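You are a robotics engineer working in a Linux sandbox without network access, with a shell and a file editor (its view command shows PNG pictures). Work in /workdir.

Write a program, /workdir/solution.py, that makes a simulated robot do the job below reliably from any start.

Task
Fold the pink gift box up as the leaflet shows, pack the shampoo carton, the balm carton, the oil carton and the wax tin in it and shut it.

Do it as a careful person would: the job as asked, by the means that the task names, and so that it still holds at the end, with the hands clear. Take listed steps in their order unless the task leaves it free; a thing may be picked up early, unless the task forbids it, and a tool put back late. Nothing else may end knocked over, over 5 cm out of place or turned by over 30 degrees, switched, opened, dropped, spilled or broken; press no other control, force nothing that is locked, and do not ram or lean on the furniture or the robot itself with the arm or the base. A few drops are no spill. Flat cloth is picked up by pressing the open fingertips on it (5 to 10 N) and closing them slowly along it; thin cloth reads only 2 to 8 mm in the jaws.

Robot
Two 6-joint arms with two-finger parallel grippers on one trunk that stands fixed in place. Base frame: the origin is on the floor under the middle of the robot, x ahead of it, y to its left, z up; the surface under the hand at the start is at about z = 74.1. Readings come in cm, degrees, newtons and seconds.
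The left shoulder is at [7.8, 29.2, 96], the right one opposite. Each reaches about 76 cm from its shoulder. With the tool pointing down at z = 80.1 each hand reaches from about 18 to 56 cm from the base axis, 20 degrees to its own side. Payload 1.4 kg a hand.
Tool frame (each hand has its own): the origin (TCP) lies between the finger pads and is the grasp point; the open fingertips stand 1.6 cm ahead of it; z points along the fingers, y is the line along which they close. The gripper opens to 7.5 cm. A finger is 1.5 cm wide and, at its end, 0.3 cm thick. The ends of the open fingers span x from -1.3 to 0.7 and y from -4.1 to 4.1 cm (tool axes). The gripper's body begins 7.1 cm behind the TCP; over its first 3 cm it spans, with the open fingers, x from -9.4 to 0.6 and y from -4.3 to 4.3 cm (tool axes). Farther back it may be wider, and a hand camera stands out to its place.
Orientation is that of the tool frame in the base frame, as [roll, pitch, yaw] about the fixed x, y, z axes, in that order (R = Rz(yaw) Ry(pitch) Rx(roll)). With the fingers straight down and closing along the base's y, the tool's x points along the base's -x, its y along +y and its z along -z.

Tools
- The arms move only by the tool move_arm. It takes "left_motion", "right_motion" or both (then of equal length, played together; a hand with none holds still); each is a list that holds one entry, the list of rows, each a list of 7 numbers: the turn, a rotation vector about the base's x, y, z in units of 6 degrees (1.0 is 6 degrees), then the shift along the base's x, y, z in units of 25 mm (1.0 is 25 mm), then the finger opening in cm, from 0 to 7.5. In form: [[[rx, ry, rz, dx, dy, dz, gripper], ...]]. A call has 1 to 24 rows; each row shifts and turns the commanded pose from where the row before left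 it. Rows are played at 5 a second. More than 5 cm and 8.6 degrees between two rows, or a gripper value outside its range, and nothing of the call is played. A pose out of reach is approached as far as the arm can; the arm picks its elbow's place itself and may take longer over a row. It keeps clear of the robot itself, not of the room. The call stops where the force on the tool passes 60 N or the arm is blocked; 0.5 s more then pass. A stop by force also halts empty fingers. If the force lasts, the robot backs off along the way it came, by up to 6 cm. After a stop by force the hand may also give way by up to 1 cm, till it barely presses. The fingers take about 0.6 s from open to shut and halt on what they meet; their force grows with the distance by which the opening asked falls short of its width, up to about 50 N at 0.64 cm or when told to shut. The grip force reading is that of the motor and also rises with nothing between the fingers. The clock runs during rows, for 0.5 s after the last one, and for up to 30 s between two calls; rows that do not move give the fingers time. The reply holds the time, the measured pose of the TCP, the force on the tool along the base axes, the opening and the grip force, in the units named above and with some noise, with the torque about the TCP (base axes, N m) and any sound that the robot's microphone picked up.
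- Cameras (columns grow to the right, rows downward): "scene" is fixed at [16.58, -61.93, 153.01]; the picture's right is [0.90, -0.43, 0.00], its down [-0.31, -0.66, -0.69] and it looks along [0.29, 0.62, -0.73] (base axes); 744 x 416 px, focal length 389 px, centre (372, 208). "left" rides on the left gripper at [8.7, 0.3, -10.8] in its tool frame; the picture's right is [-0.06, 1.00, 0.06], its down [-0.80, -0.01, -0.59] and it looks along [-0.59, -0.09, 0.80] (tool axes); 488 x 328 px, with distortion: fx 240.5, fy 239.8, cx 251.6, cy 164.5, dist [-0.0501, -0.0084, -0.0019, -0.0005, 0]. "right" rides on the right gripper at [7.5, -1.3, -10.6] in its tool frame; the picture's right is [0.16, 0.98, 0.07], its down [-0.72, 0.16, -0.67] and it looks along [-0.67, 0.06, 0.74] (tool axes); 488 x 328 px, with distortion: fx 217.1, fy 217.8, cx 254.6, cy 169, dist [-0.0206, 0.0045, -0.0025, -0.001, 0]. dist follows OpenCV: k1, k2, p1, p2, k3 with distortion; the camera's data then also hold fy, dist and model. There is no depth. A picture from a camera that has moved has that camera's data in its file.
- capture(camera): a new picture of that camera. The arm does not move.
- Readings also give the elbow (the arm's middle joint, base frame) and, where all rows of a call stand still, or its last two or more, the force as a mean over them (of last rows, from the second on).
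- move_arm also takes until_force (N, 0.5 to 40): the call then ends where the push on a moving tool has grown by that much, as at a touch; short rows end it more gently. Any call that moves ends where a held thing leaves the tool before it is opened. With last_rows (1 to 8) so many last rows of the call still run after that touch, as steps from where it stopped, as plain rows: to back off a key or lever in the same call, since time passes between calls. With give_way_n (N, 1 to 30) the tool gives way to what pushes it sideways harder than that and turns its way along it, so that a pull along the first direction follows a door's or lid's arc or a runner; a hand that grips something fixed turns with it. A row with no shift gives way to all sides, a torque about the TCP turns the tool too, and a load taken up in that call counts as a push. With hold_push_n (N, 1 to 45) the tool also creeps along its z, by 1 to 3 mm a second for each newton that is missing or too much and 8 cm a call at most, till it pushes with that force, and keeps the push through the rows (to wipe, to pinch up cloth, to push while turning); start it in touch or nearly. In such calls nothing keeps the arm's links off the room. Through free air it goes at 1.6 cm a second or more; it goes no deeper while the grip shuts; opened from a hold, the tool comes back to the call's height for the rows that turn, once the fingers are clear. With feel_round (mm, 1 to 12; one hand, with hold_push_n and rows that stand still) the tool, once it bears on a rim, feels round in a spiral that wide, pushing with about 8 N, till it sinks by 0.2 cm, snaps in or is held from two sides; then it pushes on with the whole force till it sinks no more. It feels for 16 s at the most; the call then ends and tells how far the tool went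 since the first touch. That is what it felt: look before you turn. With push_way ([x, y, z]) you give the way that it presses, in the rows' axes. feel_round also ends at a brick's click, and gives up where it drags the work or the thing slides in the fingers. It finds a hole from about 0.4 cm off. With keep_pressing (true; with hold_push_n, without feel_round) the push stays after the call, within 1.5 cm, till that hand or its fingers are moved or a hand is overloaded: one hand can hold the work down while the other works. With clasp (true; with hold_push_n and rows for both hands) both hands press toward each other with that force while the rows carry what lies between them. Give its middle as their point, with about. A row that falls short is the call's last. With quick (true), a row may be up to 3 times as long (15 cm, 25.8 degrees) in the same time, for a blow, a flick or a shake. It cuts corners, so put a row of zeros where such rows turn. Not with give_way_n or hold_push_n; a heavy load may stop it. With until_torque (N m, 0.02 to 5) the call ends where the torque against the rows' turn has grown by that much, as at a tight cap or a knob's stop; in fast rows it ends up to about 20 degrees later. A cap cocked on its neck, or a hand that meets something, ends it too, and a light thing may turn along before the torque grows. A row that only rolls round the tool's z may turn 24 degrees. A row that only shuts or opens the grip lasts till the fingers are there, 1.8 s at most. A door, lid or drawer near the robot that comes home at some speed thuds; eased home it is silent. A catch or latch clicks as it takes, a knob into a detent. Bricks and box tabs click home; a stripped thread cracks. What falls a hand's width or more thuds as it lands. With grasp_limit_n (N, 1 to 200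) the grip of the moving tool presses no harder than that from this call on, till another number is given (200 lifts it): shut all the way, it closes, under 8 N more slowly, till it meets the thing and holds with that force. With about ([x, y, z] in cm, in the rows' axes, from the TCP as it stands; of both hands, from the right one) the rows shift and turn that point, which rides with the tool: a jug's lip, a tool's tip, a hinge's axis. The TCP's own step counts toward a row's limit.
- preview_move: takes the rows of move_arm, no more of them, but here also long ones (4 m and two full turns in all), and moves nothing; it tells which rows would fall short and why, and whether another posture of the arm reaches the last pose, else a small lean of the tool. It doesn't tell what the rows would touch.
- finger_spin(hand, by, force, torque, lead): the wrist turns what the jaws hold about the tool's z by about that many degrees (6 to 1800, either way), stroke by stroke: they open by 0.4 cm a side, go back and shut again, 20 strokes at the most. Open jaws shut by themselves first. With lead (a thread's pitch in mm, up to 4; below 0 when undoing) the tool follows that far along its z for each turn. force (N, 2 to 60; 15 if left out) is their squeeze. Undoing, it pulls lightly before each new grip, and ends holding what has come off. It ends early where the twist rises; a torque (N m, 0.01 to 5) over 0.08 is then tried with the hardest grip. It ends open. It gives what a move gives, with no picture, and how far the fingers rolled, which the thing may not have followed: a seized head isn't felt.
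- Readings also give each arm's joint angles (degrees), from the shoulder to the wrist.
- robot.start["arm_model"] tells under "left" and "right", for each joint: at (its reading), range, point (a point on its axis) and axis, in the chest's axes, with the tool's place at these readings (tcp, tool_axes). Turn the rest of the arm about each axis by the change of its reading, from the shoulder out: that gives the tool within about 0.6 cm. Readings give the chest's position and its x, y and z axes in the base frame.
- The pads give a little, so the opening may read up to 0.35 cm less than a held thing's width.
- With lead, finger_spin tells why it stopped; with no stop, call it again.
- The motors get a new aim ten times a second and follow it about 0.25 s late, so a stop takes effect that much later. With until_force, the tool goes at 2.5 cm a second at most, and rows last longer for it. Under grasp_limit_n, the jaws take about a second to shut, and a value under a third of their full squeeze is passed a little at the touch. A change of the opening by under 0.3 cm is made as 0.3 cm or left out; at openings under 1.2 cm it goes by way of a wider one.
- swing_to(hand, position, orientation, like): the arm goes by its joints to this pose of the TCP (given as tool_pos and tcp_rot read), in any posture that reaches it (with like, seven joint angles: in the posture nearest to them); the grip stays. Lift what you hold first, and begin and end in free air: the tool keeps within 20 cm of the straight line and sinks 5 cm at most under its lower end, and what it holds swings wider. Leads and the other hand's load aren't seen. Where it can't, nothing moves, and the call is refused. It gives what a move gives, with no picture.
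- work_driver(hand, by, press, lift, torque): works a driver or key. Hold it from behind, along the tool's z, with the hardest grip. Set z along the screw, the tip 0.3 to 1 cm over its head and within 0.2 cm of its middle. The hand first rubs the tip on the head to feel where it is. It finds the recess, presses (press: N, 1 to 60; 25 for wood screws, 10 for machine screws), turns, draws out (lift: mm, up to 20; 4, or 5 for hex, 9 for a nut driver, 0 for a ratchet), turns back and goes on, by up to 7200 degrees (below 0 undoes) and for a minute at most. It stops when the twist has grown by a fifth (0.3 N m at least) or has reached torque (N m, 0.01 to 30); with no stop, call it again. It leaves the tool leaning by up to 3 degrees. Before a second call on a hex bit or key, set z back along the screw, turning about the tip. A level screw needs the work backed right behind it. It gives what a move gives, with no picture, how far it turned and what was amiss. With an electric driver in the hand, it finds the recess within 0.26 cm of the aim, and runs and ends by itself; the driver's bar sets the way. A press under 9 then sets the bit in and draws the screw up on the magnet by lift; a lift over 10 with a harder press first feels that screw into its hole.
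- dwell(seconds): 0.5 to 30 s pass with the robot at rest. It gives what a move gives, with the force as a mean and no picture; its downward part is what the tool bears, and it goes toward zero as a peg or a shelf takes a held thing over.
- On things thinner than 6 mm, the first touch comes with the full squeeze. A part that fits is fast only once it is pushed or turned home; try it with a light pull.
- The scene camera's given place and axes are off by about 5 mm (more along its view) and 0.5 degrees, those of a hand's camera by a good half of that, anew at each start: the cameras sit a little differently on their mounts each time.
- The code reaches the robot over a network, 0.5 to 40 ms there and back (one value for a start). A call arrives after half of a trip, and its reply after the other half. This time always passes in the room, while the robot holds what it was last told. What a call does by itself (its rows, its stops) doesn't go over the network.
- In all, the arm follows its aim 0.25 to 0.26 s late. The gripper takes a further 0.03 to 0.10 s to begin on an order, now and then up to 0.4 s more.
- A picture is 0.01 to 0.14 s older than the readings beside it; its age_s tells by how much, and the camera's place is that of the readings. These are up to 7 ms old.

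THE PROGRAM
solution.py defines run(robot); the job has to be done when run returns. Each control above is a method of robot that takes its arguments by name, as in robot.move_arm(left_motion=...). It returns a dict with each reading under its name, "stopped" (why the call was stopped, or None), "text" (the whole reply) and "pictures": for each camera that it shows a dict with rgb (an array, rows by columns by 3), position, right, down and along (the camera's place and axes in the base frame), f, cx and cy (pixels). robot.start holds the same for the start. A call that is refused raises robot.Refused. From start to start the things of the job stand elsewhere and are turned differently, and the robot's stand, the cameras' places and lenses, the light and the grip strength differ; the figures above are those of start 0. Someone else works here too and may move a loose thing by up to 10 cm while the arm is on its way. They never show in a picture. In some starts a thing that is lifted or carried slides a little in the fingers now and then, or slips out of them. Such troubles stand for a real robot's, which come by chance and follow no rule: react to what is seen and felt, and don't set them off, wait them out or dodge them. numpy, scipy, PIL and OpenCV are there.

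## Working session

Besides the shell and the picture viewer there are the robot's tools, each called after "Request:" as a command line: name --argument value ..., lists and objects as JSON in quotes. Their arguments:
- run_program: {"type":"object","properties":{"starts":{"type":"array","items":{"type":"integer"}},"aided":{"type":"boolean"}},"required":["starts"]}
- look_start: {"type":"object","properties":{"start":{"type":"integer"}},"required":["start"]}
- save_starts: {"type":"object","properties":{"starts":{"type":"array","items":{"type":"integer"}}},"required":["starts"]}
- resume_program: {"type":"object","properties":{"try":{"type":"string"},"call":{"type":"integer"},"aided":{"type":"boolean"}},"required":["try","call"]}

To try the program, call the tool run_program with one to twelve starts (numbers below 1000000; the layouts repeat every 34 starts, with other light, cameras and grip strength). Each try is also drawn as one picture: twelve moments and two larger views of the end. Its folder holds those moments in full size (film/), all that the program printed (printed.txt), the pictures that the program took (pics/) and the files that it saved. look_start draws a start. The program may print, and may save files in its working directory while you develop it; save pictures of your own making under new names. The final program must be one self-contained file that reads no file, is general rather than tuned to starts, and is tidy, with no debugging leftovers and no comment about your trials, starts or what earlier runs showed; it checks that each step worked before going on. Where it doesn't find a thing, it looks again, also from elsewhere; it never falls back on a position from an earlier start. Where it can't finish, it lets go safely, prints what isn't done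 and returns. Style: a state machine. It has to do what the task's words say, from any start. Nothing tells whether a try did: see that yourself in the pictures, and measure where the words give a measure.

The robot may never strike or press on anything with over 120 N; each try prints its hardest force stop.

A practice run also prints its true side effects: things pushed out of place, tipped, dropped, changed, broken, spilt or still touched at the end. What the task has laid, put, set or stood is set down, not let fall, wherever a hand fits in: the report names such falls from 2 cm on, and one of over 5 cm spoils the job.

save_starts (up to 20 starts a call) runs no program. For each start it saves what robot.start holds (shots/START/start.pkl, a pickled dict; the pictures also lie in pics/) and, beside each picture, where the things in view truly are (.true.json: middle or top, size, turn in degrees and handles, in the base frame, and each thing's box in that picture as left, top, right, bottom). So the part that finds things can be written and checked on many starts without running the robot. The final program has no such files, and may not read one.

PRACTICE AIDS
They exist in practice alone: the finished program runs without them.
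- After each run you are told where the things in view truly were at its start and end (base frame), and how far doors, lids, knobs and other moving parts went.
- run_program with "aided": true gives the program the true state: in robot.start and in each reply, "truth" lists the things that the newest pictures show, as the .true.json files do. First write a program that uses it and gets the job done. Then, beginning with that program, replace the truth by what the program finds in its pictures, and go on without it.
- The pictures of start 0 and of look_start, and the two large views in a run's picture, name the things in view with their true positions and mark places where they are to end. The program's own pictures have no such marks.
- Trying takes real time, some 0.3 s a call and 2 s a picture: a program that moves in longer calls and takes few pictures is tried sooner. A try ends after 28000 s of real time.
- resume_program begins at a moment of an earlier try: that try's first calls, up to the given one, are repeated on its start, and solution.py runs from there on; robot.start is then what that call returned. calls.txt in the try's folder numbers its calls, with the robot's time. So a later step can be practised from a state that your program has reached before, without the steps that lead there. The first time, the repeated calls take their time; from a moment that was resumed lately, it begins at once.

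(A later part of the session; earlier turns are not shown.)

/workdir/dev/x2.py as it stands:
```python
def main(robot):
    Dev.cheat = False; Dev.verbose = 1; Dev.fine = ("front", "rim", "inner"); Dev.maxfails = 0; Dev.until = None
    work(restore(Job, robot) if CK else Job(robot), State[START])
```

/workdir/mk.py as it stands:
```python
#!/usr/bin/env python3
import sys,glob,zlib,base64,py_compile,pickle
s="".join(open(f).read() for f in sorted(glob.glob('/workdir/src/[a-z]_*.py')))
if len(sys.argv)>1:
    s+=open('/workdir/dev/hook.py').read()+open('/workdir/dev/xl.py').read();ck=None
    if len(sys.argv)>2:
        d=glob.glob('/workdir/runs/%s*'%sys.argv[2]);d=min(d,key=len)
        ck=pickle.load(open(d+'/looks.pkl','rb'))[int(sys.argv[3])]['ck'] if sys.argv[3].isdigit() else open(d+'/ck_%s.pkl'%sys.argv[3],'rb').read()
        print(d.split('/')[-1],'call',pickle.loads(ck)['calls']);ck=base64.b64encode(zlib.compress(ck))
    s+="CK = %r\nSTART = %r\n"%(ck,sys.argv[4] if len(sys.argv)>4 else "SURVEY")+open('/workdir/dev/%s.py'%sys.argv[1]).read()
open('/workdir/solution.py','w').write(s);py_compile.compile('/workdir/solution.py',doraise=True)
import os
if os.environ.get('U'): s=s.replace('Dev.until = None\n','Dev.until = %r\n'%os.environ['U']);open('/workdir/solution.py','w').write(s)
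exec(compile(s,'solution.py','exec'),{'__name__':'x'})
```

```bash
cd /workdir && sed -i 's/ Dev.fine = ("front", "rim", "inner");//' dev/x2.py && ./mk.py x1 && cp -r src dev/old/src_079 && cat dev/brief.py
```

```text
import sys,re,glob
ds=sorted(glob.glob('/workdir/runs/*'));run=sys.argv[1] if len(sys.argv)>1 else ds[-1].split('/')[-1][:3]
for d in sorted(glob.glob(f'/workdir/runs/{run}*')):
    print('#####',d.split('/')[-1],end='')
    for l in open(d+'/out.txt'):
        l=re.sub(' +',' ',l).strip().replace('[ ','[');w=l.split()
        if not w or w[0] in('cpu','press','ratchet','turn_ear','seat_front','bear_down'): continue
        if w[0]=='==': print('\n'+w[1]+':',end=' ')
        elif w[0]=='CK': print('OK',w[2],w[-1],end=' ')
        elif w[0].startswith('look#'):
            e=[float(x) for x in re.search(r'\[(.*?)\]',l)[1].split()]
            print(w[0][4:],*([w[3]] if float(w[3])<.5 else []),*([e] if max(map(abs,e[:3]))>3 else []),l.split(']')[1].strip(),end=' ')
        elif w[0] in('crack','poke_ear'): print(w[0][:4].upper(),w[1][0],*w[-4:][w[0]!='crack':][:3],end=' ')
        elif w[0]=='>>': print('>>',l[3:90],end=' ')
        else: print(('\n' if w[0] in('END','Traceback','File') else '')+l[:170],end=' ')
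    print()
```

Request:
run_program --starts '[0,1,4,8,9,10,11,12]' --aided true

```text
start 0: the program ran to its end; ended at 1169 s after 808 calls; force stops 0; side effects: none; picture: runs/079_start0/film.png
truly, at the start (base frame, cm): pink gift box middle [38.3, 9.2, 74.3], turned -1.0 degrees; shampoo carton middle [31.4, -34.0, 75.3], turned 80.0 degrees; pink gift box inside top [38.3, 9.3, 74.4], turned -1.0 degrees; balm carton middle [53.5, 40.6, 75.2], turned -16.0 degrees; oil carton middle [43.0, -28.4, 75.3], turned -88.0 degrees; wax tin middle [27.4, 40.7, 75.3], turned -11.0 degrees; pink gift box left front ear middle [26.6, -1.4, 74.3], turned to -0.0 degrees (shut 90.0, open 0.0); pink gift box left back ear middle [27.0, 19.8, 74.3], turned to 0.0 degrees (shut 90.0, open 0.0); pink gift box inner wall middle [38.0, -6.7, 74.3], turned to 0.0 degrees (shut 90.0, open 0.0); pink gift box wall top middle [38.0, -4.1, 74.3], turned to -0.0 degrees (shut 90.0, open 0.0); pink gift box left side middle [26.7, 9.4, 74.3], turned to 0.0 degrees (shut 90.0, open 0.0); pink gift box back wall middle [38.5, 19.7, 74.3], turned to -0.0 degrees (shut 90.0, open 0.0); pink gift box front wall middle [38.1, -1.4, 74.3], turned to -0.0 degrees (shut 90.0, open 0.0); pink gift box left lid wing middle [28.1, 30.2, 74.3], turned to 0.0 degrees (shut 90.0, open 0.0); pink gift box lid middle [38.6, 29.7, 74.3], turned to 0.0 degrees (shut 90.0, open 0.0); pink gift box right back ear middle [50.0, 19.4, 74.3], turned to 0.0 degrees (shut 90.0, open 0.0)
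truly, at the end (base frame, cm): pink gift box middle [41.1, 7.7, 74.3], turned 2.0 degrees; shampoo carton middle [31.4, -34.0, 75.3], turned 80.0 degrees; pink gift box inside top [41.1, 7.9, 74.5], turned 2.0 degrees; balm carton middle [53.5, 40.6, 75.2], turned -16.0 degrees; oil carton middle [43.0, -28.4, 75.3], turned -88.0 degrees; pink gift box inner wall middle [41.4, -1.9, 80.7], turned to 18.0 degrees (shut 90.0, open 0.0); pink gift box wall top middle [41.4, -3.2, 78.4], turned to 51.2 degrees (shut 90.0, open 0.0); pink gift box front wall middle [41.4, -1.9, 76.2], turned to 53.1 degrees (shut 90.0, open 0.0); pink gift box left front ear middle [34.8, -0.2, 77.0], turned to 92.8 degrees (shut 90.0, open 0.0); pink gift box lid middle [40.4, 28.2, 74.3], turned to 0.0 degrees (shut 90.0, open 0.0); pink gift box right front ear middle [47.9, 0.3, 77.1], turned to 93.3 degrees (shut 90.0, open 0.0); pink gift box lid flap middle [40.1, 37.8, 74.3], turned to 0.0 degrees (shut 90.0, open 0.0); pink gift box left lid wing middle [29.9, 28.2, 74.3], turned to 0.1 degrees (shut 90.0, open 0.0); pink gift box right lid wing middle [50.9, 28.9, 74.3], turned to 0.1 degrees (shut 90.0, open 0.0); pink gift box back wall middle [40.7, 18.2, 74.3], turned to -0.0 degrees (shut 90.0, open 0.0); pink gift box left side middle [31.6, 7.4, 76.7], turned to 83.3 degrees (shut 90.0, open 0.0)
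truly, parts that move: pink gift box left front ear turns from 90 (shut) to 0 (open) degrees: -0 at the start, -29.5 to 172 on the way, 92.8 at the end; pink gift box left back ear turns from 90 (shut) to 0 (open) degrees: 0 at the start, -16.9 to 172 on the way, 92.2 at the end; pink gift box inner wall turns from 90 (shut) to 0 (open) degrees: 0 at the start, 0 to 41.1 on the way, 18 at the end; pink gift box wall top turns from 90 (shut) to 0 (open) degrees: -0 at the start, -0.2 to 97.1 on the way, 51.2 at the end; pink gift box left side turns from 90 (shut) to 0 (open) degrees: 0 at the start, 0 to 149.1 on the way, 83.3 at the end; pink gift box back wall turns from 90 (shut) to 0 (open) degrees: -0 at the start, -0.4 to 0.1 on the way, -0 at the end; pink gift box front wall turns from 90 (shut) to 0 (open) degrees: -0 at the start, -0.2 to 92.2 on the way, 53.1 at the end; pink gift box left lid wing turns from 90 (shut) to 0 (open) degrees: 0 at the start, 0 to 0.2 on the way, 0.1 at the end

start 1: the program ran to its end; ended at 266 s after 205 calls; force stops 1, the hardest at 65 N; side effects: none; picture: runs/079_start1/film.png
truly, at the start (base frame, cm): pink gift box middle [50.0, -9.0, 74.9], turned -7.0 degrees; shampoo carton middle [46.9, -35.9, 75.9], turned 14.0 degrees; pink gift box inside top [50.0, -8.9, 75.1], turned -7.0 degrees; balm carton middle [45.9, -46.4, 76.0], turned 150.0 degrees; oil carton middle [56.2, 32.2, 75.9], turned -156.0 degrees; wax tin middle [35.9, 27.6, 76.0], turned -88.0 degrees; pink gift box left front ear middle [37.2, -18.3, 74.9], turned to -0.0 degrees (shut 90.0, open 0.0); pink gift box inner wall middle [48.0, -24.8, 74.9], turned to 0.0 degrees (shut 90.0, open 0.0); pink gift box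 wall top middle [48.3, -22.1, 74.9], turned to -0.0 degrees (shut 90.0, open 0.0); pink gift box left side middle [38.5, -7.6, 74.9], turned to 0.0 degrees (shut 90.0, open 0.0); pink gift box front wall middle [48.7, -19.5, 74.9], turned to -0.0 degrees (shut 90.0, open 0.0); pink gift box left back ear middle [39.9, 2.8, 74.9], turned to 0.0 degrees (shut 90.0, open 0.0); pink gift box left lid wing middle [42.1, 13.0, 74.9], turned to 0.0 degrees (shut 90.0, open 0.0); pink gift box right front ear middle [60.1, -21.1, 74.9], turned to -0.0 degrees (shut 90.0, open 0.0); pink gift box back wall middle [51.3, 1.4, 74.9], turned to -0.0 degrees (shut 90.0, open 0.0); pink gift box lid middle [52.5, 11.3, 74.9], turned to 0.0 degrees (shut 90.0, open 0.0)
truly, at the end (base frame, cm): pink gift box middle [56.7, -6.4, 75.0], turned -7.0 degrees; shampoo carton middle [46.9, -35.9, 75.9], turned 14.0 degrees; pink gift box inside top [56.8, -6.3, 75.1], turned -7.0 degrees; balm carton middle [45.9, -46.4, 76.0], turned 150.0 degrees; oil carton middle [56.2, 32.2, 75.9], turned -156.0 degrees; wax tin middle [35.9, 27.6, 76.0], turned -88.0 degrees; pink gift box left front ear middle [44.1, -15.8, 75.4], turned to 0.1 degrees (shut 90.0, open 0.0); pink gift box left lid wing middle [48.7, 15.5, 75.0], turned to 1.0 degrees (shut 90.0, open 0.0); pink gift box left back ear middle [46.5, 5.3, 75.4], turned to 0.2 degrees (shut 90.0, open 0.0); pink gift box left side middle [45.3, -5.1, 75.4], turned to 11.0 degrees (shut 90.0, open 0.0); pink gift box inner wall middle [54.9, -22.2, 75.0], turned to -0.0 degrees (shut 90.0, open 0.0); pink gift box wall top middle [55.2, -19.6, 75.0], turned to -0.0 degrees (shut 90.0, open 0.0); pink gift box front wall middle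 [55.5, -16.9, 75.0], turned to 0.3 degrees (shut 90.0, open 0.0); pink gift box lid middle [59.1, 14.0, 74.9], turned to 0.0 degrees (shut 90.0, open 0.0); pink gift box back wall middle [57.9, 4.0, 74.9], turned to -0.0 degrees (shut 90.0, open 0.0); pink gift box lid flap middle [60.1, 23.5, 75.0], turned to 0.0 degrees (shut 90.0, open 0.0)
truly, parts that move: pink gift box left front ear turns from 90 (shut) to 0 (open) degrees: -0 at the start, -0 to 0.1 on the way, 0.1 at the end; pink gift box inner wall turns from 90 (shut) to 0 (open) degrees: 0 at the start, 0 to 0 on the way, -0 at the end; pink gift box wall top turns from 90 (shut) to 0 (open) degrees: -0 at the start, -0 to -0 on the way, -0 at the end; pink gift box left side turns from 90 (shut) to 0 (open) degrees: 0 at the start, 0 to 53.4 on the way, 11 at the end; pink gift box front wall turns from 90 (shut) to 0 (open) degrees: -0 at the start, -0 to 0.7 on the way, 0.3 at the end; pink gift box left back ear turns from 90 (shut) to 0 (open) degrees: 0 at the start, 0 to 0.2 on the way, 0.2 at the end; pink gift box left lid wing turns from 90 (shut) to 0 (open) degrees: 0 at the start, 0 to 1 on the way, 1 at the end; pink gift box right front ear turns from 90 (shut) to 0 (open) degrees: -0 at the start, -0 to -0 on the way, 0 at the end

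start 4: the program ran to its end; ended at 1287 s after 917 calls; force stops 0; side effects: none; picture: runs/079_start4/film.png
truly, at the start (base frame, cm): pink gift box middle [42.9, -15.9, 74.1], turned 40.0 degrees; shampoo carton middle [27.5, -46.8, 75.1], turned 63.0 degrees; pink gift box inside top [42.7, -15.8, 74.2], turned 40.0 degrees; balm carton middle [49.3, 21.2, 75.1], turned 8.0 degrees; oil carton middle [43.6, -40.2, 75.0], turned 5.0 degrees; wax tin middle [43.3, 31.5, 75.1], turned 161.0 degrees; pink gift box left side middle [34.0, -23.3, 74.1], turned to 0.0 degrees (shut 90.0, open 0.0); pink gift box left back ear middle [27.3, -15.3, 74.1], turned to 0.0 degrees (shut 90.0, open 0.0); pink gift box left front ear middle [41.0, -31.6, 74.1], turned to -0.0 degrees (shut 90.0, open 0.0); pink gift box back wall middle [36.1, -7.9, 74.1], turned to -0.0 degrees (shut 90.0, open 0.0); pink gift box front wall middle [49.6, -24.0, 74.1], turned to -0.0 degrees (shut 90.0, open 0.0); pink gift box left lid wing middle [21.4, -6.8, 74.1], turned to 0.0 degrees (shut 90.0, open 0.0); pink gift box wall top middle [51.4, -26.0, 74.1], turned to -0.0 degrees (shut 90.0, open 0.0); pink gift box inner wall middle [53.1, -28.1, 74.1], turned to 0.0 degrees (shut 90.0, open 0.0); pink gift box lid middle [29.6, -0.2, 74.1], turned to -0.0 degrees (shut 90.0, open 0.0); pink gift box right side middle [51.7, -8.5, 74.1], turned to 0.0 degrees (shut 90.0, open 0.0)
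truly, at the end (base frame, cm): pink gift box middle [38.7, -16.3, 74.1], turned -1.0 degrees; pink gift box wall top middle [38.5, -24.1, 78.8], turned to 83.0 degrees (shut 90.0, open 0.0); pink gift box front wall middle [38.5, -24.5, 76.4], turned to 89.4 degrees (shut 90.0, open 0.0); pink gift box lid flap middle [38.5, -23.3, 77.0], turned to 87.5 degrees (shut 90.0, open 0.0); pink gift box inner wall middle [38.5, -23.8, 76.5], turned to 96.0 degrees (shut 90.0, open 0.0); pink gift box lid middle [38.7, -15.6, 78.8], turned to 92.0 degrees (shut 90.0, open 0.0); pink gift box left lid wing middle [30.0, -15.7, 77.0], turned to 91.0 degrees (shut 90.0, open 0.0); pink gift box left side middle [29.6, -16.1, 76.4], turned to 91.6 degrees (shut 90.0, open 0.0); pink gift box right side middle [47.9, -16.5, 76.4], turned to 89.5 degrees (shut 90.0, open 0.0); pink gift box back wall middle [38.9, -8.0, 76.4], turned to 87.4 degrees (shut 90.0, open 0.0)
truly, parts that move: pink gift box left side turns from 90 (shut) to 0 (open) degrees: 0 at the start, 0 to 147.9 on the way, 91.6 at the end; pink gift box left back ear turns from 90 (shut) to 0 (open) degrees: 0 at the start, -24.8 to 172 on the way, 90.7 at the end; pink gift box left front ear turns from 90 (shut) to 0 (open) degrees: -0 at the start, -24.6 to 172 on the way, 89.6 at the end; pink gift box back wall turns from 90 (shut) to 0 (open) degrees: -0 at the start, -0.3 to 91 on the way, 87.4 at the end; pink gift box front wall turns from 90 (shut) to 0 (open) degrees: -0 at the start, -0.1 to 90.6 on the way, 89.4 at the end; pink gift box left lid wing turns from 90 (shut) to 0 (open) degrees: 0 at the start, 0 to 161.2 on the way, 91 at the end; pink gift box wall top turns from 90 (shut) to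 0 (open) degrees: -0 at the start, -0.2 to 106.7 on the way, 83 at the end; pink gift box inner wall turns from 90 (shut) to 0 (open) degrees: 0 at the start, 0 to 108.4 on the way, 96 at the end

start 8: the program ran to its end; ended at 1601 s after 1121 calls; force stops 0; side effects: none; picture: runs/079_start8/film.png
truly, at the start (base frame, cm): pink gift box middle [53.9, -14.6, 73.5], turned 36.0 degrees; shampoo carton middle [68.3, -41.2, 74.6], turned 58.0 degrees; pink gift box inside top [53.8, -14.5, 73.7], turned 36.0 degrees; balm carton middle [50.3, -45.9, 74.5], turned -24.0 degrees; oil carton middle [56.4, 24.3, 74.5], turned -87.0 degrees; wax tin middle [70.7, 24.6, 74.5], turned -178.0 degrees; pink gift box lid flap middle [36.3, 9.8, 73.5], turned to 0.0 degrees (shut 90.0, open 0.0); pink gift box lid middle [41.9, 2.1, 73.5], turned to -0.0 degrees (shut 90.0, open 0.0); pink gift box left lid wing middle [33.2, -3.8, 73.5], turned to 0.0 degrees (shut 90.0, open 0.0); pink gift box right lid wing middle [50.2, 8.4, 73.5], turned to 0.0 degrees (shut 90.0, open 0.0); pink gift box back wall middle [47.7, -6.1, 73.5], turned to -0.0 degrees (shut 90.0, open 0.0); pink gift box left side middle [44.5, -21.3, 73.5], turned to 0.0 degrees (shut 90.0, open 0.0); pink gift box left back ear middle [38.4, -12.8, 73.5], turned to 0.0 degrees (shut 90.0, open 0.0); pink gift box right back ear middle [57.1, 0.6, 73.5], turned to 0.0 degrees (shut 90.0, open 0.0); pink gift box left front ear middle [50.8, -30.0, 73.5], turned to -0.0 degrees (shut 90.0, open 0.0); pink gift box front wall middle [60.0, -23.2, 73.5], turned to -0.0 degrees (shut 90.0, open 0.0)
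truly, at the end (base frame, cm): pink gift box left side middle [41.5, -11.5, 75.9], turned to 91.4 degrees (shut 90.0, open 0.0); pink gift box left lid wing middle [41.9, -10.9, 76.4], turned to 95.8 degrees (shut 90.0, open 0.0); pink gift box wall top middle [53.1, -14.7, 78.3], turned to 81.8 degrees (shut 90.0, open 0.0); pink gift box front wall middle [53.2, -15.0, 75.9], turned to 89.4 degrees (shut 90.0, open 0.0); pink gift box inner wall middle [52.9, -14.4, 76.0], turned to 97.3 degrees (shut 90.0, open 0.0); pink gift box lid flap middle [52.7, -14.0, 76.3], turned to 86.7 degrees (shut 90.0, open 0.0); pink gift box lid middle [49.4, -7.0, 78.2], turned to 92.9 degrees (shut 90.0, open 0.0); pink gift box back wall middle [46.2, -0.1, 75.9], turned to 87.3 degrees (shut 90.0, open 0.0); pink gift box right lid wing middle [57.3, -3.6, 76.4], turned to 93.2 degrees (shut 90.0, open 0.0); pink gift box right side middle [58.0, -3.7, 75.9], turned to 89.2 degrees (shut 90.0, open 0.0)
truly, parts that move: pink gift box lid flap turns from 90 (shut) to 0 (open) degrees: 0 at the start, 0 to 108 on the way, 86.7 at the end; pink gift box lid turns from 90 (shut) to 0 (open) degrees: -0 at the start, -0.2 to 92.9 on the way, 92.9 at the end; pink gift box left lid wing turns from 90 (shut) to 0 (open) degrees: 0 at the start, 0 to 172 on the way, 95.8 at the end; pink gift box right lid wing turns from 90 (shut) to 0 (open) degrees: 0 at the start, 0 to 172 on the way, 93.2 at the end; pink gift box back wall turns from 90 (shut) to 0 (open) degrees: -0 at the start, -0.3 to 90.5 on the way, 87.3 at the end; pink gift box left side turns from 90 (shut) to 0 (open) degrees: 0 at the start, 0 to 162.2 on the way, 91.4 at the end; pink gift box left back ear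 turns from 90 (shut) to 0 (open) degrees: 0 at the start, -77.3 to 172 on the way, 92.4 at the end; pink gift box right back ear turns from 90 (shut) to 0 (open) degrees: 0 at the start, -38 to 172 on the way, 90.1 at the end

start 9: the program ran to its end; ended at 1776 s after 1216 calls; force stops 0; side effects: none; picture: runs/079_start9/film.png
truly, at the start (base frame, cm): pink gift box middle [49.7, -18.2, 73.7], turned 14.0 degrees; shampoo carton middle [53.4, -48.6, 74.6], turned -161.0 degrees; pink gift box inside top [49.7, -18.0, 73.9], turned 14.0 degrees; balm carton middle [37.5, -41.7, 74.7], turned 120.0 degrees; oil carton middle [52.2, 34.4, 74.7], turned -68.0 degrees; wax tin middle [42.3, 24.9, 74.6], turned -5.0 degrees; pink gift box left lid wing middle [34.5, -0.6, 73.7], turned to 0.0 degrees (shut 90.0, open 0.0); pink gift box left side middle [38.6, -21.0, 73.7], turned to 0.0 degrees (shut 90.0, open 0.0); pink gift box lid flap middle [42.4, 11.0, 73.7], turned to 0.0 degrees (shut 90.0, open 0.0); pink gift box left back ear middle [36.0, -10.9, 73.7], turned to 0.0 degrees (shut 90.0, open 0.0); pink gift box left front ear middle [41.2, -31.4, 73.7], turned to -0.0 degrees (shut 90.0, open 0.0); pink gift box lid middle [44.7, 1.7, 73.7], turned to 0.0 degrees (shut 90.0, open 0.0); pink gift box front wall middle [52.3, -28.4, 73.7], turned to -0.0 degrees (shut 90.0, open 0.0); pink gift box back wall middle [47.2, -8.0, 73.7], turned to -0.0 degrees (shut 90.0, open 0.0); pink gift box wall top middle [52.9, -31.0, 73.7], turned to -0.0 degrees (shut 90.0, open 0.0); pink gift box inner wall middle [53.6, -33.6, 73.7], turned to 0.0 degrees (shut 90.0, open 0.0)
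truly, at the end (base frame, cm): pink gift box middle [43.7, -19.1, 73.7], turned 18.0 degrees; shampoo carton middle [43.0, -14.3, 74.9], turned -161.0 degrees; pink gift box inside top [43.6, -18.9, 73.9], turned 18.0 degrees; balm carton middle [38.1, -20.6, 75.0], turned 109.0 degrees; oil carton middle [49.6, -18.8, 75.0], turned -72.0 degrees; wax tin middle [43.9, -21.0, 74.9], turned -111.0 degrees; pink gift box lid flap middle [38.8, -4.2, 92.7], turned to 68.3 degrees (shut 90.0, open 0.0); pink gift box lid middle [39.2, -5.6, 84.3], turned to 21.6 degrees (shut 90.0, open 0.0); pink gift box right lid wing middle [48.4, -4.1, 85.2], turned to 75.9 degrees (shut 90.0, open 0.0); pink gift box left lid wing middle [31.6, -9.7, 85.2], turned to 95.2 degrees (shut 90.0, open 0.0); pink gift box left front ear middle [40.2, -28.5, 76.1], turned to 89.6 degrees (shut 90.0, open 0.0); pink gift box wall top middle [46.2, -26.5, 78.5], turned to 79.9 degrees (shut 90.0, open 0.0); pink gift box inner wall middle [46.0, -26.1, 76.2], turned to 99.1 degrees (shut 90.0, open 0.0); pink gift box front wall middle [46.3, -26.8, 76.1], turned to 89.5 degrees (shut 90.0, open 0.0); pink gift box left side middle [34.9, -22.0, 76.1], turned to 88.8 degrees (shut 90.0, open 0.0); pink gift box back wall middle [40.6, -9.8, 75.4], turned to 46.8 degrees (shut 90.0, open 0.0)
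truly, parts that move: pink gift box left lid wing turns from 90 (shut) to 0 (open) degrees: 0 at the start, 0 to 172 on the way, 95.2 at the end; pink gift box left side turns from 90 (shut) to 0 (open) degrees: 0 at the start, 0 to 148.6 on the way, 88.8 at the end; pink gift box lid flap turns from 90 (shut) to 0 (open) degrees: 0 at the start, 0 to 125.6 on the way, 68.3 at the end; pink gift box left back ear turns from 90 (shut) to 0 (open) degrees: 0 at the start, -28.3 to 172 on the way, 92 at the end; pink gift box left front ear turns from 90 (shut) to 0 (open) degrees: -0 at the start, -28.1 to 172 on the way, 89.6 at the end; pink gift box lid turns from 90 (shut) to 0 (open) degrees: 0 at the start, -0.2 to 42.4 on the way, 21.6 at the end; pink gift box front wall turns from 90 (shut) to 0 (open) degrees: -0 at the start, -0.1 to 91.3 on the way, 89.5 at the end; pink gift box back wall turns from 90 (shut) to 0 (open) degrees: -0 at the start, -0.8 to 91 on the way, 46.8 at the end

start 10: the program ran to its end; ended at 1554 s after 1086 calls; force stops 0; side effects: care box front is still touched; picture: runs/079_start10/film.png
truly, at the start (base frame, cm): pink gift box middle [49.1, -3.3, 74.3], turned -25.0 degrees; shampoo carton middle [59.8, 34.5, 75.3], turned 145.0 degrees; pink gift box inside top [49.2, -3.1, 74.4], turned -25.0 degrees; balm carton middle [49.3, -42.1, 75.3], turned 165.0 degrees; oil carton middle [42.2, -31.2, 75.3], turned -137.0 degrees; wax tin middle [33.8, 32.2, 75.2], turned -25.0 degrees; pink gift box inner wall middle [42.4, -17.6, 74.3], turned to 0.0 degrees (shut 90.0, open 0.0); pink gift box wall top middle [43.5, -15.2, 74.3], turned to -0.0 degrees (shut 90.0, open 0.0); pink gift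 box left front ear middle [34.1, -8.1, 74.3], turned to -0.0 degrees (shut 90.0, open 0.0); pink gift box front wall middle [44.6, -12.8, 74.3], turned to -0.0 degrees (shut 90.0, open 0.0); pink gift box left side middle [38.7, 1.6, 74.3], turned to 0.0 degrees (shut 90.0, open 0.0); pink gift box left back ear middle [43.1, 11.1, 74.3], turned to 0.0 degrees (shut 90.0, open 0.0); pink gift box right front ear middle [54.9, -17.9, 74.3], turned to -0.0 degrees (shut 90.0, open 0.0); pink gift box left lid wing middle [48.4, 20.1, 74.3], turned to 0.0 degrees (shut 90.0, open 0.0); pink gift box back wall middle [53.6, 6.3, 74.3], turned to -0.0 degrees (shut 90.0, open 0.0); pink gift box right side middle [59.5, -8.2, 74.3], turned to 0.0 degrees (shut 90.0, open 0.0)
truly, at the end (base frame, cm): pink gift box middle [43.9, -14.2, 74.3], turned 1.0 degrees; shampoo carton middle [45.9, -9.3, 75.6], turned -178.0 degrees; pink gift box inside top [43.9, -14.0, 74.4], turned 1.0 degrees; balm carton middle [38.8, -12.5, 75.6], turned -89.0 degrees; oil carton middle [49.6, -15.8, 75.6], turned -90.0 degrees; wax tin middle [44.7, -16.1, 75.5], turned -117.0 degrees; pink gift box front wall middle [44.0, -22.3, 76.7], turned to 89.4 degrees (shut 90.0, open 0.0); pink gift box inner wall middle [44.0, -21.6, 76.8], turned to 94.3 degrees (shut 90.0, open 0.0); pink gift box wall top middle [44.0, -22.0, 79.0], turned to 84.8 degrees (shut 90.0, open 0.0); pink gift box left back ear middle [37.3, -6.5, 76.7], turned to 91.4 degrees (shut 90.0, open 0.0); pink gift box back wall middle [43.7, -3.6, 74.4], turned to 1.6 degrees (shut 90.0, open 0.0); pink gift box right back ear middle [50.3, -6.3, 76.7], turned to 90.7 degrees (shut 90.0, open 0.0); pink gift box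 left side middle [34.7, -14.3, 76.7], turned to 89.7 degrees (shut 90.0, open 0.0); pink gift box right side middle [53.0, -14.0, 76.7], turned to 89.4 degrees (shut 90.0, open 0.0); pink gift box lid middle [43.6, 6.2, 75.9], turned to 9.2 degrees (shut 90.0, open 0.0); pink gift box left lid wing middle [35.1, 6.1, 77.7], turned to 95.7 degrees (shut 90.0, open 0.0)
truly, parts that move: pink gift box inner wall turns from 90 (shut) to 0 (open) degrees: 0 at the start, -1.6 to 108.7 on the way, 94.3 at the end; pink gift box wall top turns from 90 (shut) to 0 (open) degrees: -0 at the start, -0.1 to 99.5 on the way, 84.8 at the end; pink gift box left front ear turns from 90 (shut) to 0 (open) degrees: -0 at the start, -25.6 to 172 on the way, 89.6 at the end; pink gift box front wall turns from 90 (shut) to 0 (open) degrees: -0 at the start, -0.1 to 90.8 on the way, 89.4 at the end; pink gift box left side turns from 90 (shut) to 0 (open) degrees: 0 at the start, 0 to 148 on the way, 89.7 at the end; pink gift box left back ear turns from 90 (shut) to 0 (open) degrees: 0 at the start, -25.8 to 172 on the way, 91.4 at the end; pink gift box right front ear turns from 90 (shut) to 0 (open) degrees: -0 at the start, -24.9 to 172 on the way, 89.6 at the end; pink gift box left lid wing turns from 90 (shut) to 0 (open) degrees: 0 at the start, 0 to 172 on the way, 95.7 at the end

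start 11: the program ran to its end; ended at 1276 s after 937 calls; force stops 0; side effects: none; picture: runs/079_start11/film.png
truly, at the start (base frame, cm): pink gift box middle [43.3, 3.4, 73.7], turned 14.0 degrees; shampoo carton middle [36.1, -24.9, 74.7], turned 71.0 degrees; pink gift box inside top [43.3, 3.5, 73.9], turned 14.0 degrees; balm carton middle [55.3, -28.3, 74.7], turned 140.0 degrees; oil carton middle [28.4, 44.2, 74.6], turned -133.0 degrees; wax tin middle [23.3, 48.0, 74.6], turned 124.0 degrees; pink gift box left lid wing middle [28.1, 21.0, 73.7], turned to 0.0 degrees (shut 90.0, open 0.0); pink gift box lid middle [38.4, 23.3, 73.7], turned to 0.0 degrees (shut 90.0, open 0.0); pink gift box left front ear middle [34.8, -9.8, 73.7], turned to -0.0 degrees (shut 90.0, open 0.0); pink gift box left side middle [32.2, 0.6, 73.7], turned to 0.0 degrees (shut 90.0, open 0.0); pink gift box back wall middle [40.8, 13.6, 73.7], turned to -0.0 degrees (shut 90.0, open 0.0); pink gift box left back ear middle [29.7, 10.7, 73.7], turned to 0.0 degrees (shut 90.0, open 0.0); pink gift box lid flap middle [36.1, 32.5, 73.7], turned to 0.0 degrees (shut 90.0, open 0.0); pink gift box right lid wing middle [48.5, 26.1, 73.7], turned to 0.0 degrees (shut 90.0, open 0.0); pink gift box front wall middle [45.9, -6.9, 73.7], turned to -0.0 degrees (shut 90.0, open 0.0); pink gift box right back ear middle [52.0, 16.3, 73.7], turned to 0.0 degrees (shut 90.0, open 0.0)
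truly, at the end (base frame, cm): pink gift box middle [38.5, -0.4, 73.7], turned -8.0 degrees; pink gift box wall top middle [37.5, -8.2, 78.5], turned to 83.3 degrees (shut 90.0, open 0.0); pink gift box front wall middle [37.4, -8.5, 76.1], turned to 89.4 degrees (shut 90.0, open 0.0); pink gift box lid flap middle [37.6, -7.3, 77.3], turned to 89.1 degrees (shut 90.0, open 0.0); pink gift box inner wall middle [37.5, -7.8, 76.2], turned to 95.7 degrees (shut 90.0, open 0.0); pink gift box left back ear middle [33.1, 8.2, 76.0], turned to 90.2 degrees (shut 90.0, open 0.0); pink gift box back wall middle [39.6, 7.8, 76.1], turned to 87.2 degrees (shut 90.0, open 0.0); pink gift box lid middle [38.6, 0.3, 78.8], turned to 89.9 degrees (shut 90.0, open 0.0); pink gift box left lid wing middle [30.2, 1.1, 77.0], turned to 99.0 degrees (shut 90.0, open 0.0); pink gift box left side middle [29.4, 0.8, 76.1], turned to 90.2 degrees (shut 90.0, open 0.0); pink gift box right side middle [47.6, -1.6, 76.1], turned to 89.2 degrees (shut 90.0, open 0.0)
truly, parts that move: pink gift box left lid wing turns from 90 (shut) to 0 (open) degrees: 0 at the start, 0 to 172 on the way, 99 at the end; pink gift box lid turns from 90 (shut) to 0 (open) degrees: 0 at the start, -0.3 to 90.8 on the way, 89.9 at the end; pink gift box left front ear turns from 90 (shut) to 0 (open) degrees: -0 at the start, -44.3 to 172 on the way, 89.6 at the end; pink gift box left side turns from 90 (shut) to 0 (open) degrees: 0 at the start, 0 to 153.3 on the way, 90.2 at the end; pink gift box back wall turns from 90 (shut) to 0 (open) degrees: -0 at the start, -0.4 to 90.6 on the way, 87.2 at the end; pink gift box left back ear turns from 90 (shut) to 0 (open) degrees: 0 at the start, -44.7 to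 172 on the way, 90.2 at the end; pink gift box lid flap turns from 90 (shut) to 0 (open) degrees: 0 at the start, 0 to 138.9 on the way, 89.1 at the end; pink gift box right lid wing turns from 90 (shut) to 0 (open) degrees: 0 at the start, 0 to 162.9 on the way, 90 at the end

start 12: the program ran to its end; ended at 1310 s after 945 calls; force stops 0; side effects: none; picture: runs/079_start12/film.png
truly, at the start (base frame, cm): pink gift box middle [43.2, -12.0, 73.8], turned -9.0 degrees; shampoo carton middle [52.4, 25.5, 74.6], turned -31.0 degrees; pink gift box inside top [43.3, -11.8, 73.9], turned -9.0 degrees; balm carton middle [34.7, -50.9, 74.7], turned 110.0 degrees; oil carton middle [47.2, -51.2, 74.7], turned 117.0 degrees; wax tin middle [67.7, 17.7, 74.6], turned 36.0 degrees; pink gift box inner wall middle [40.8, -27.6, 73.8], turned to 0.0 degrees (shut 90.0, open 0.0); pink gift box left front ear middle [30.2, -20.8, 73.8], turned to -0.0 degrees (shut 90.0, open 0.0); pink gift box wall top middle [41.2, -25.0, 73.8], turned to -0.0 degrees (shut 90.0, open 0.0); pink gift box front wall middle [41.6, -22.4, 73.8], turned to -0.0 degrees (shut 90.0, open 0.0); pink gift box left side middle [31.8, -10.2, 73.8], turned to -0.0 degrees (shut 90.0, open 0.0); pink gift box right front ear middle [53.0, -24.3, 73.8], turned to -0.0 degrees (shut 90.0, open 0.0); pink gift box lid flap middle [47.8, 17.8, 73.8], turned to 0.0 degrees (shut 90.0, open 0.0); pink gift box left lid wing middle [36.0, 10.2, 73.8], turned to 0.0 degrees (shut 90.0, open 0.0); pink gift box right side middle [54.6, -13.7, 73.8], turned to 0.0 degrees (shut 90.0, open 0.0); pink gift box left back ear middle [33.4, 0.1, 73.8], turned to 0.0 degrees (shut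 90.0, open 0.0)
truly, at the end (base frame, cm): pink gift box wall top middle [42.4, -23.3, 78.5], turned to 80.7 degrees (shut 90.0, open 0.0); pink gift box front wall middle [42.4, -23.6, 76.1], turned to 89.5 degrees (shut 90.0, open 0.0); pink gift box inner wall middle [42.5, -22.9, 76.3], turned to 98.6 degrees (shut 90.0, open 0.0); pink gift box lid flap middle [42.5, -22.5, 76.5], turned to 86.4 degrees (shut 90.0, open 0.0); pink gift box left side middle [34.1, -14.7, 76.1], turned to 91.6 degrees (shut 90.0, open 0.0); pink gift box left lid wing middle [34.6, -14.3, 76.6], turned to 94.9 degrees (shut 90.0, open 0.0); pink gift box lid middle [43.2, -14.7, 78.4], turned to 93.0 degrees (shut 90.0, open 0.0); pink gift box right side middle [52.3, -16.2, 76.1], turned to 89.2 degrees (shut 90.0, open 0.0); pink gift box back wall middle [43.8, -7.2, 76.1], turned to 87.3 degrees (shut 90.0, open 0.0)
truly, parts that move: pink gift box inner wall turns from 90 (shut) to 0 (open) degrees: 0 at the start, 0 to 110 on the way, 98.6 at the end; pink gift box left front ear turns from 90 (shut) to 0 (open) degrees: -0 at the start, -36.2 to 172 on the way, 89.6 at the end; pink gift box wall top turns from 90 (shut) to 0 (open) degrees: -0 at the start, -0 to 104.7 on the way, 80.7 at the end; pink gift box front wall turns from 90 (shut) to 0 (open) degrees: -0 at the start, -0.1 to 90.6 on the way, 89.5 at the end; pink gift box left side turns from 90 (shut) to 0 (open) degrees: -0 at the start, -0 to 160.5 on the way, 91.6 at the end; pink gift box right front ear turns from 90 (shut) to 0 (open) degrees: -0 at the start, -38.9 to 172 on the way, 89.6 at the end; pink gift box lid flap turns from 90 (shut) to 0 (open) degrees: 0 at the start, 0 to 106.9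 on the way, 86.4 at the end; pink gift box left lid wing turns from 90 (shut) to 0 (open) degrees: 0 at the start, 0 to 172 on the way, 94.9 at the end
```

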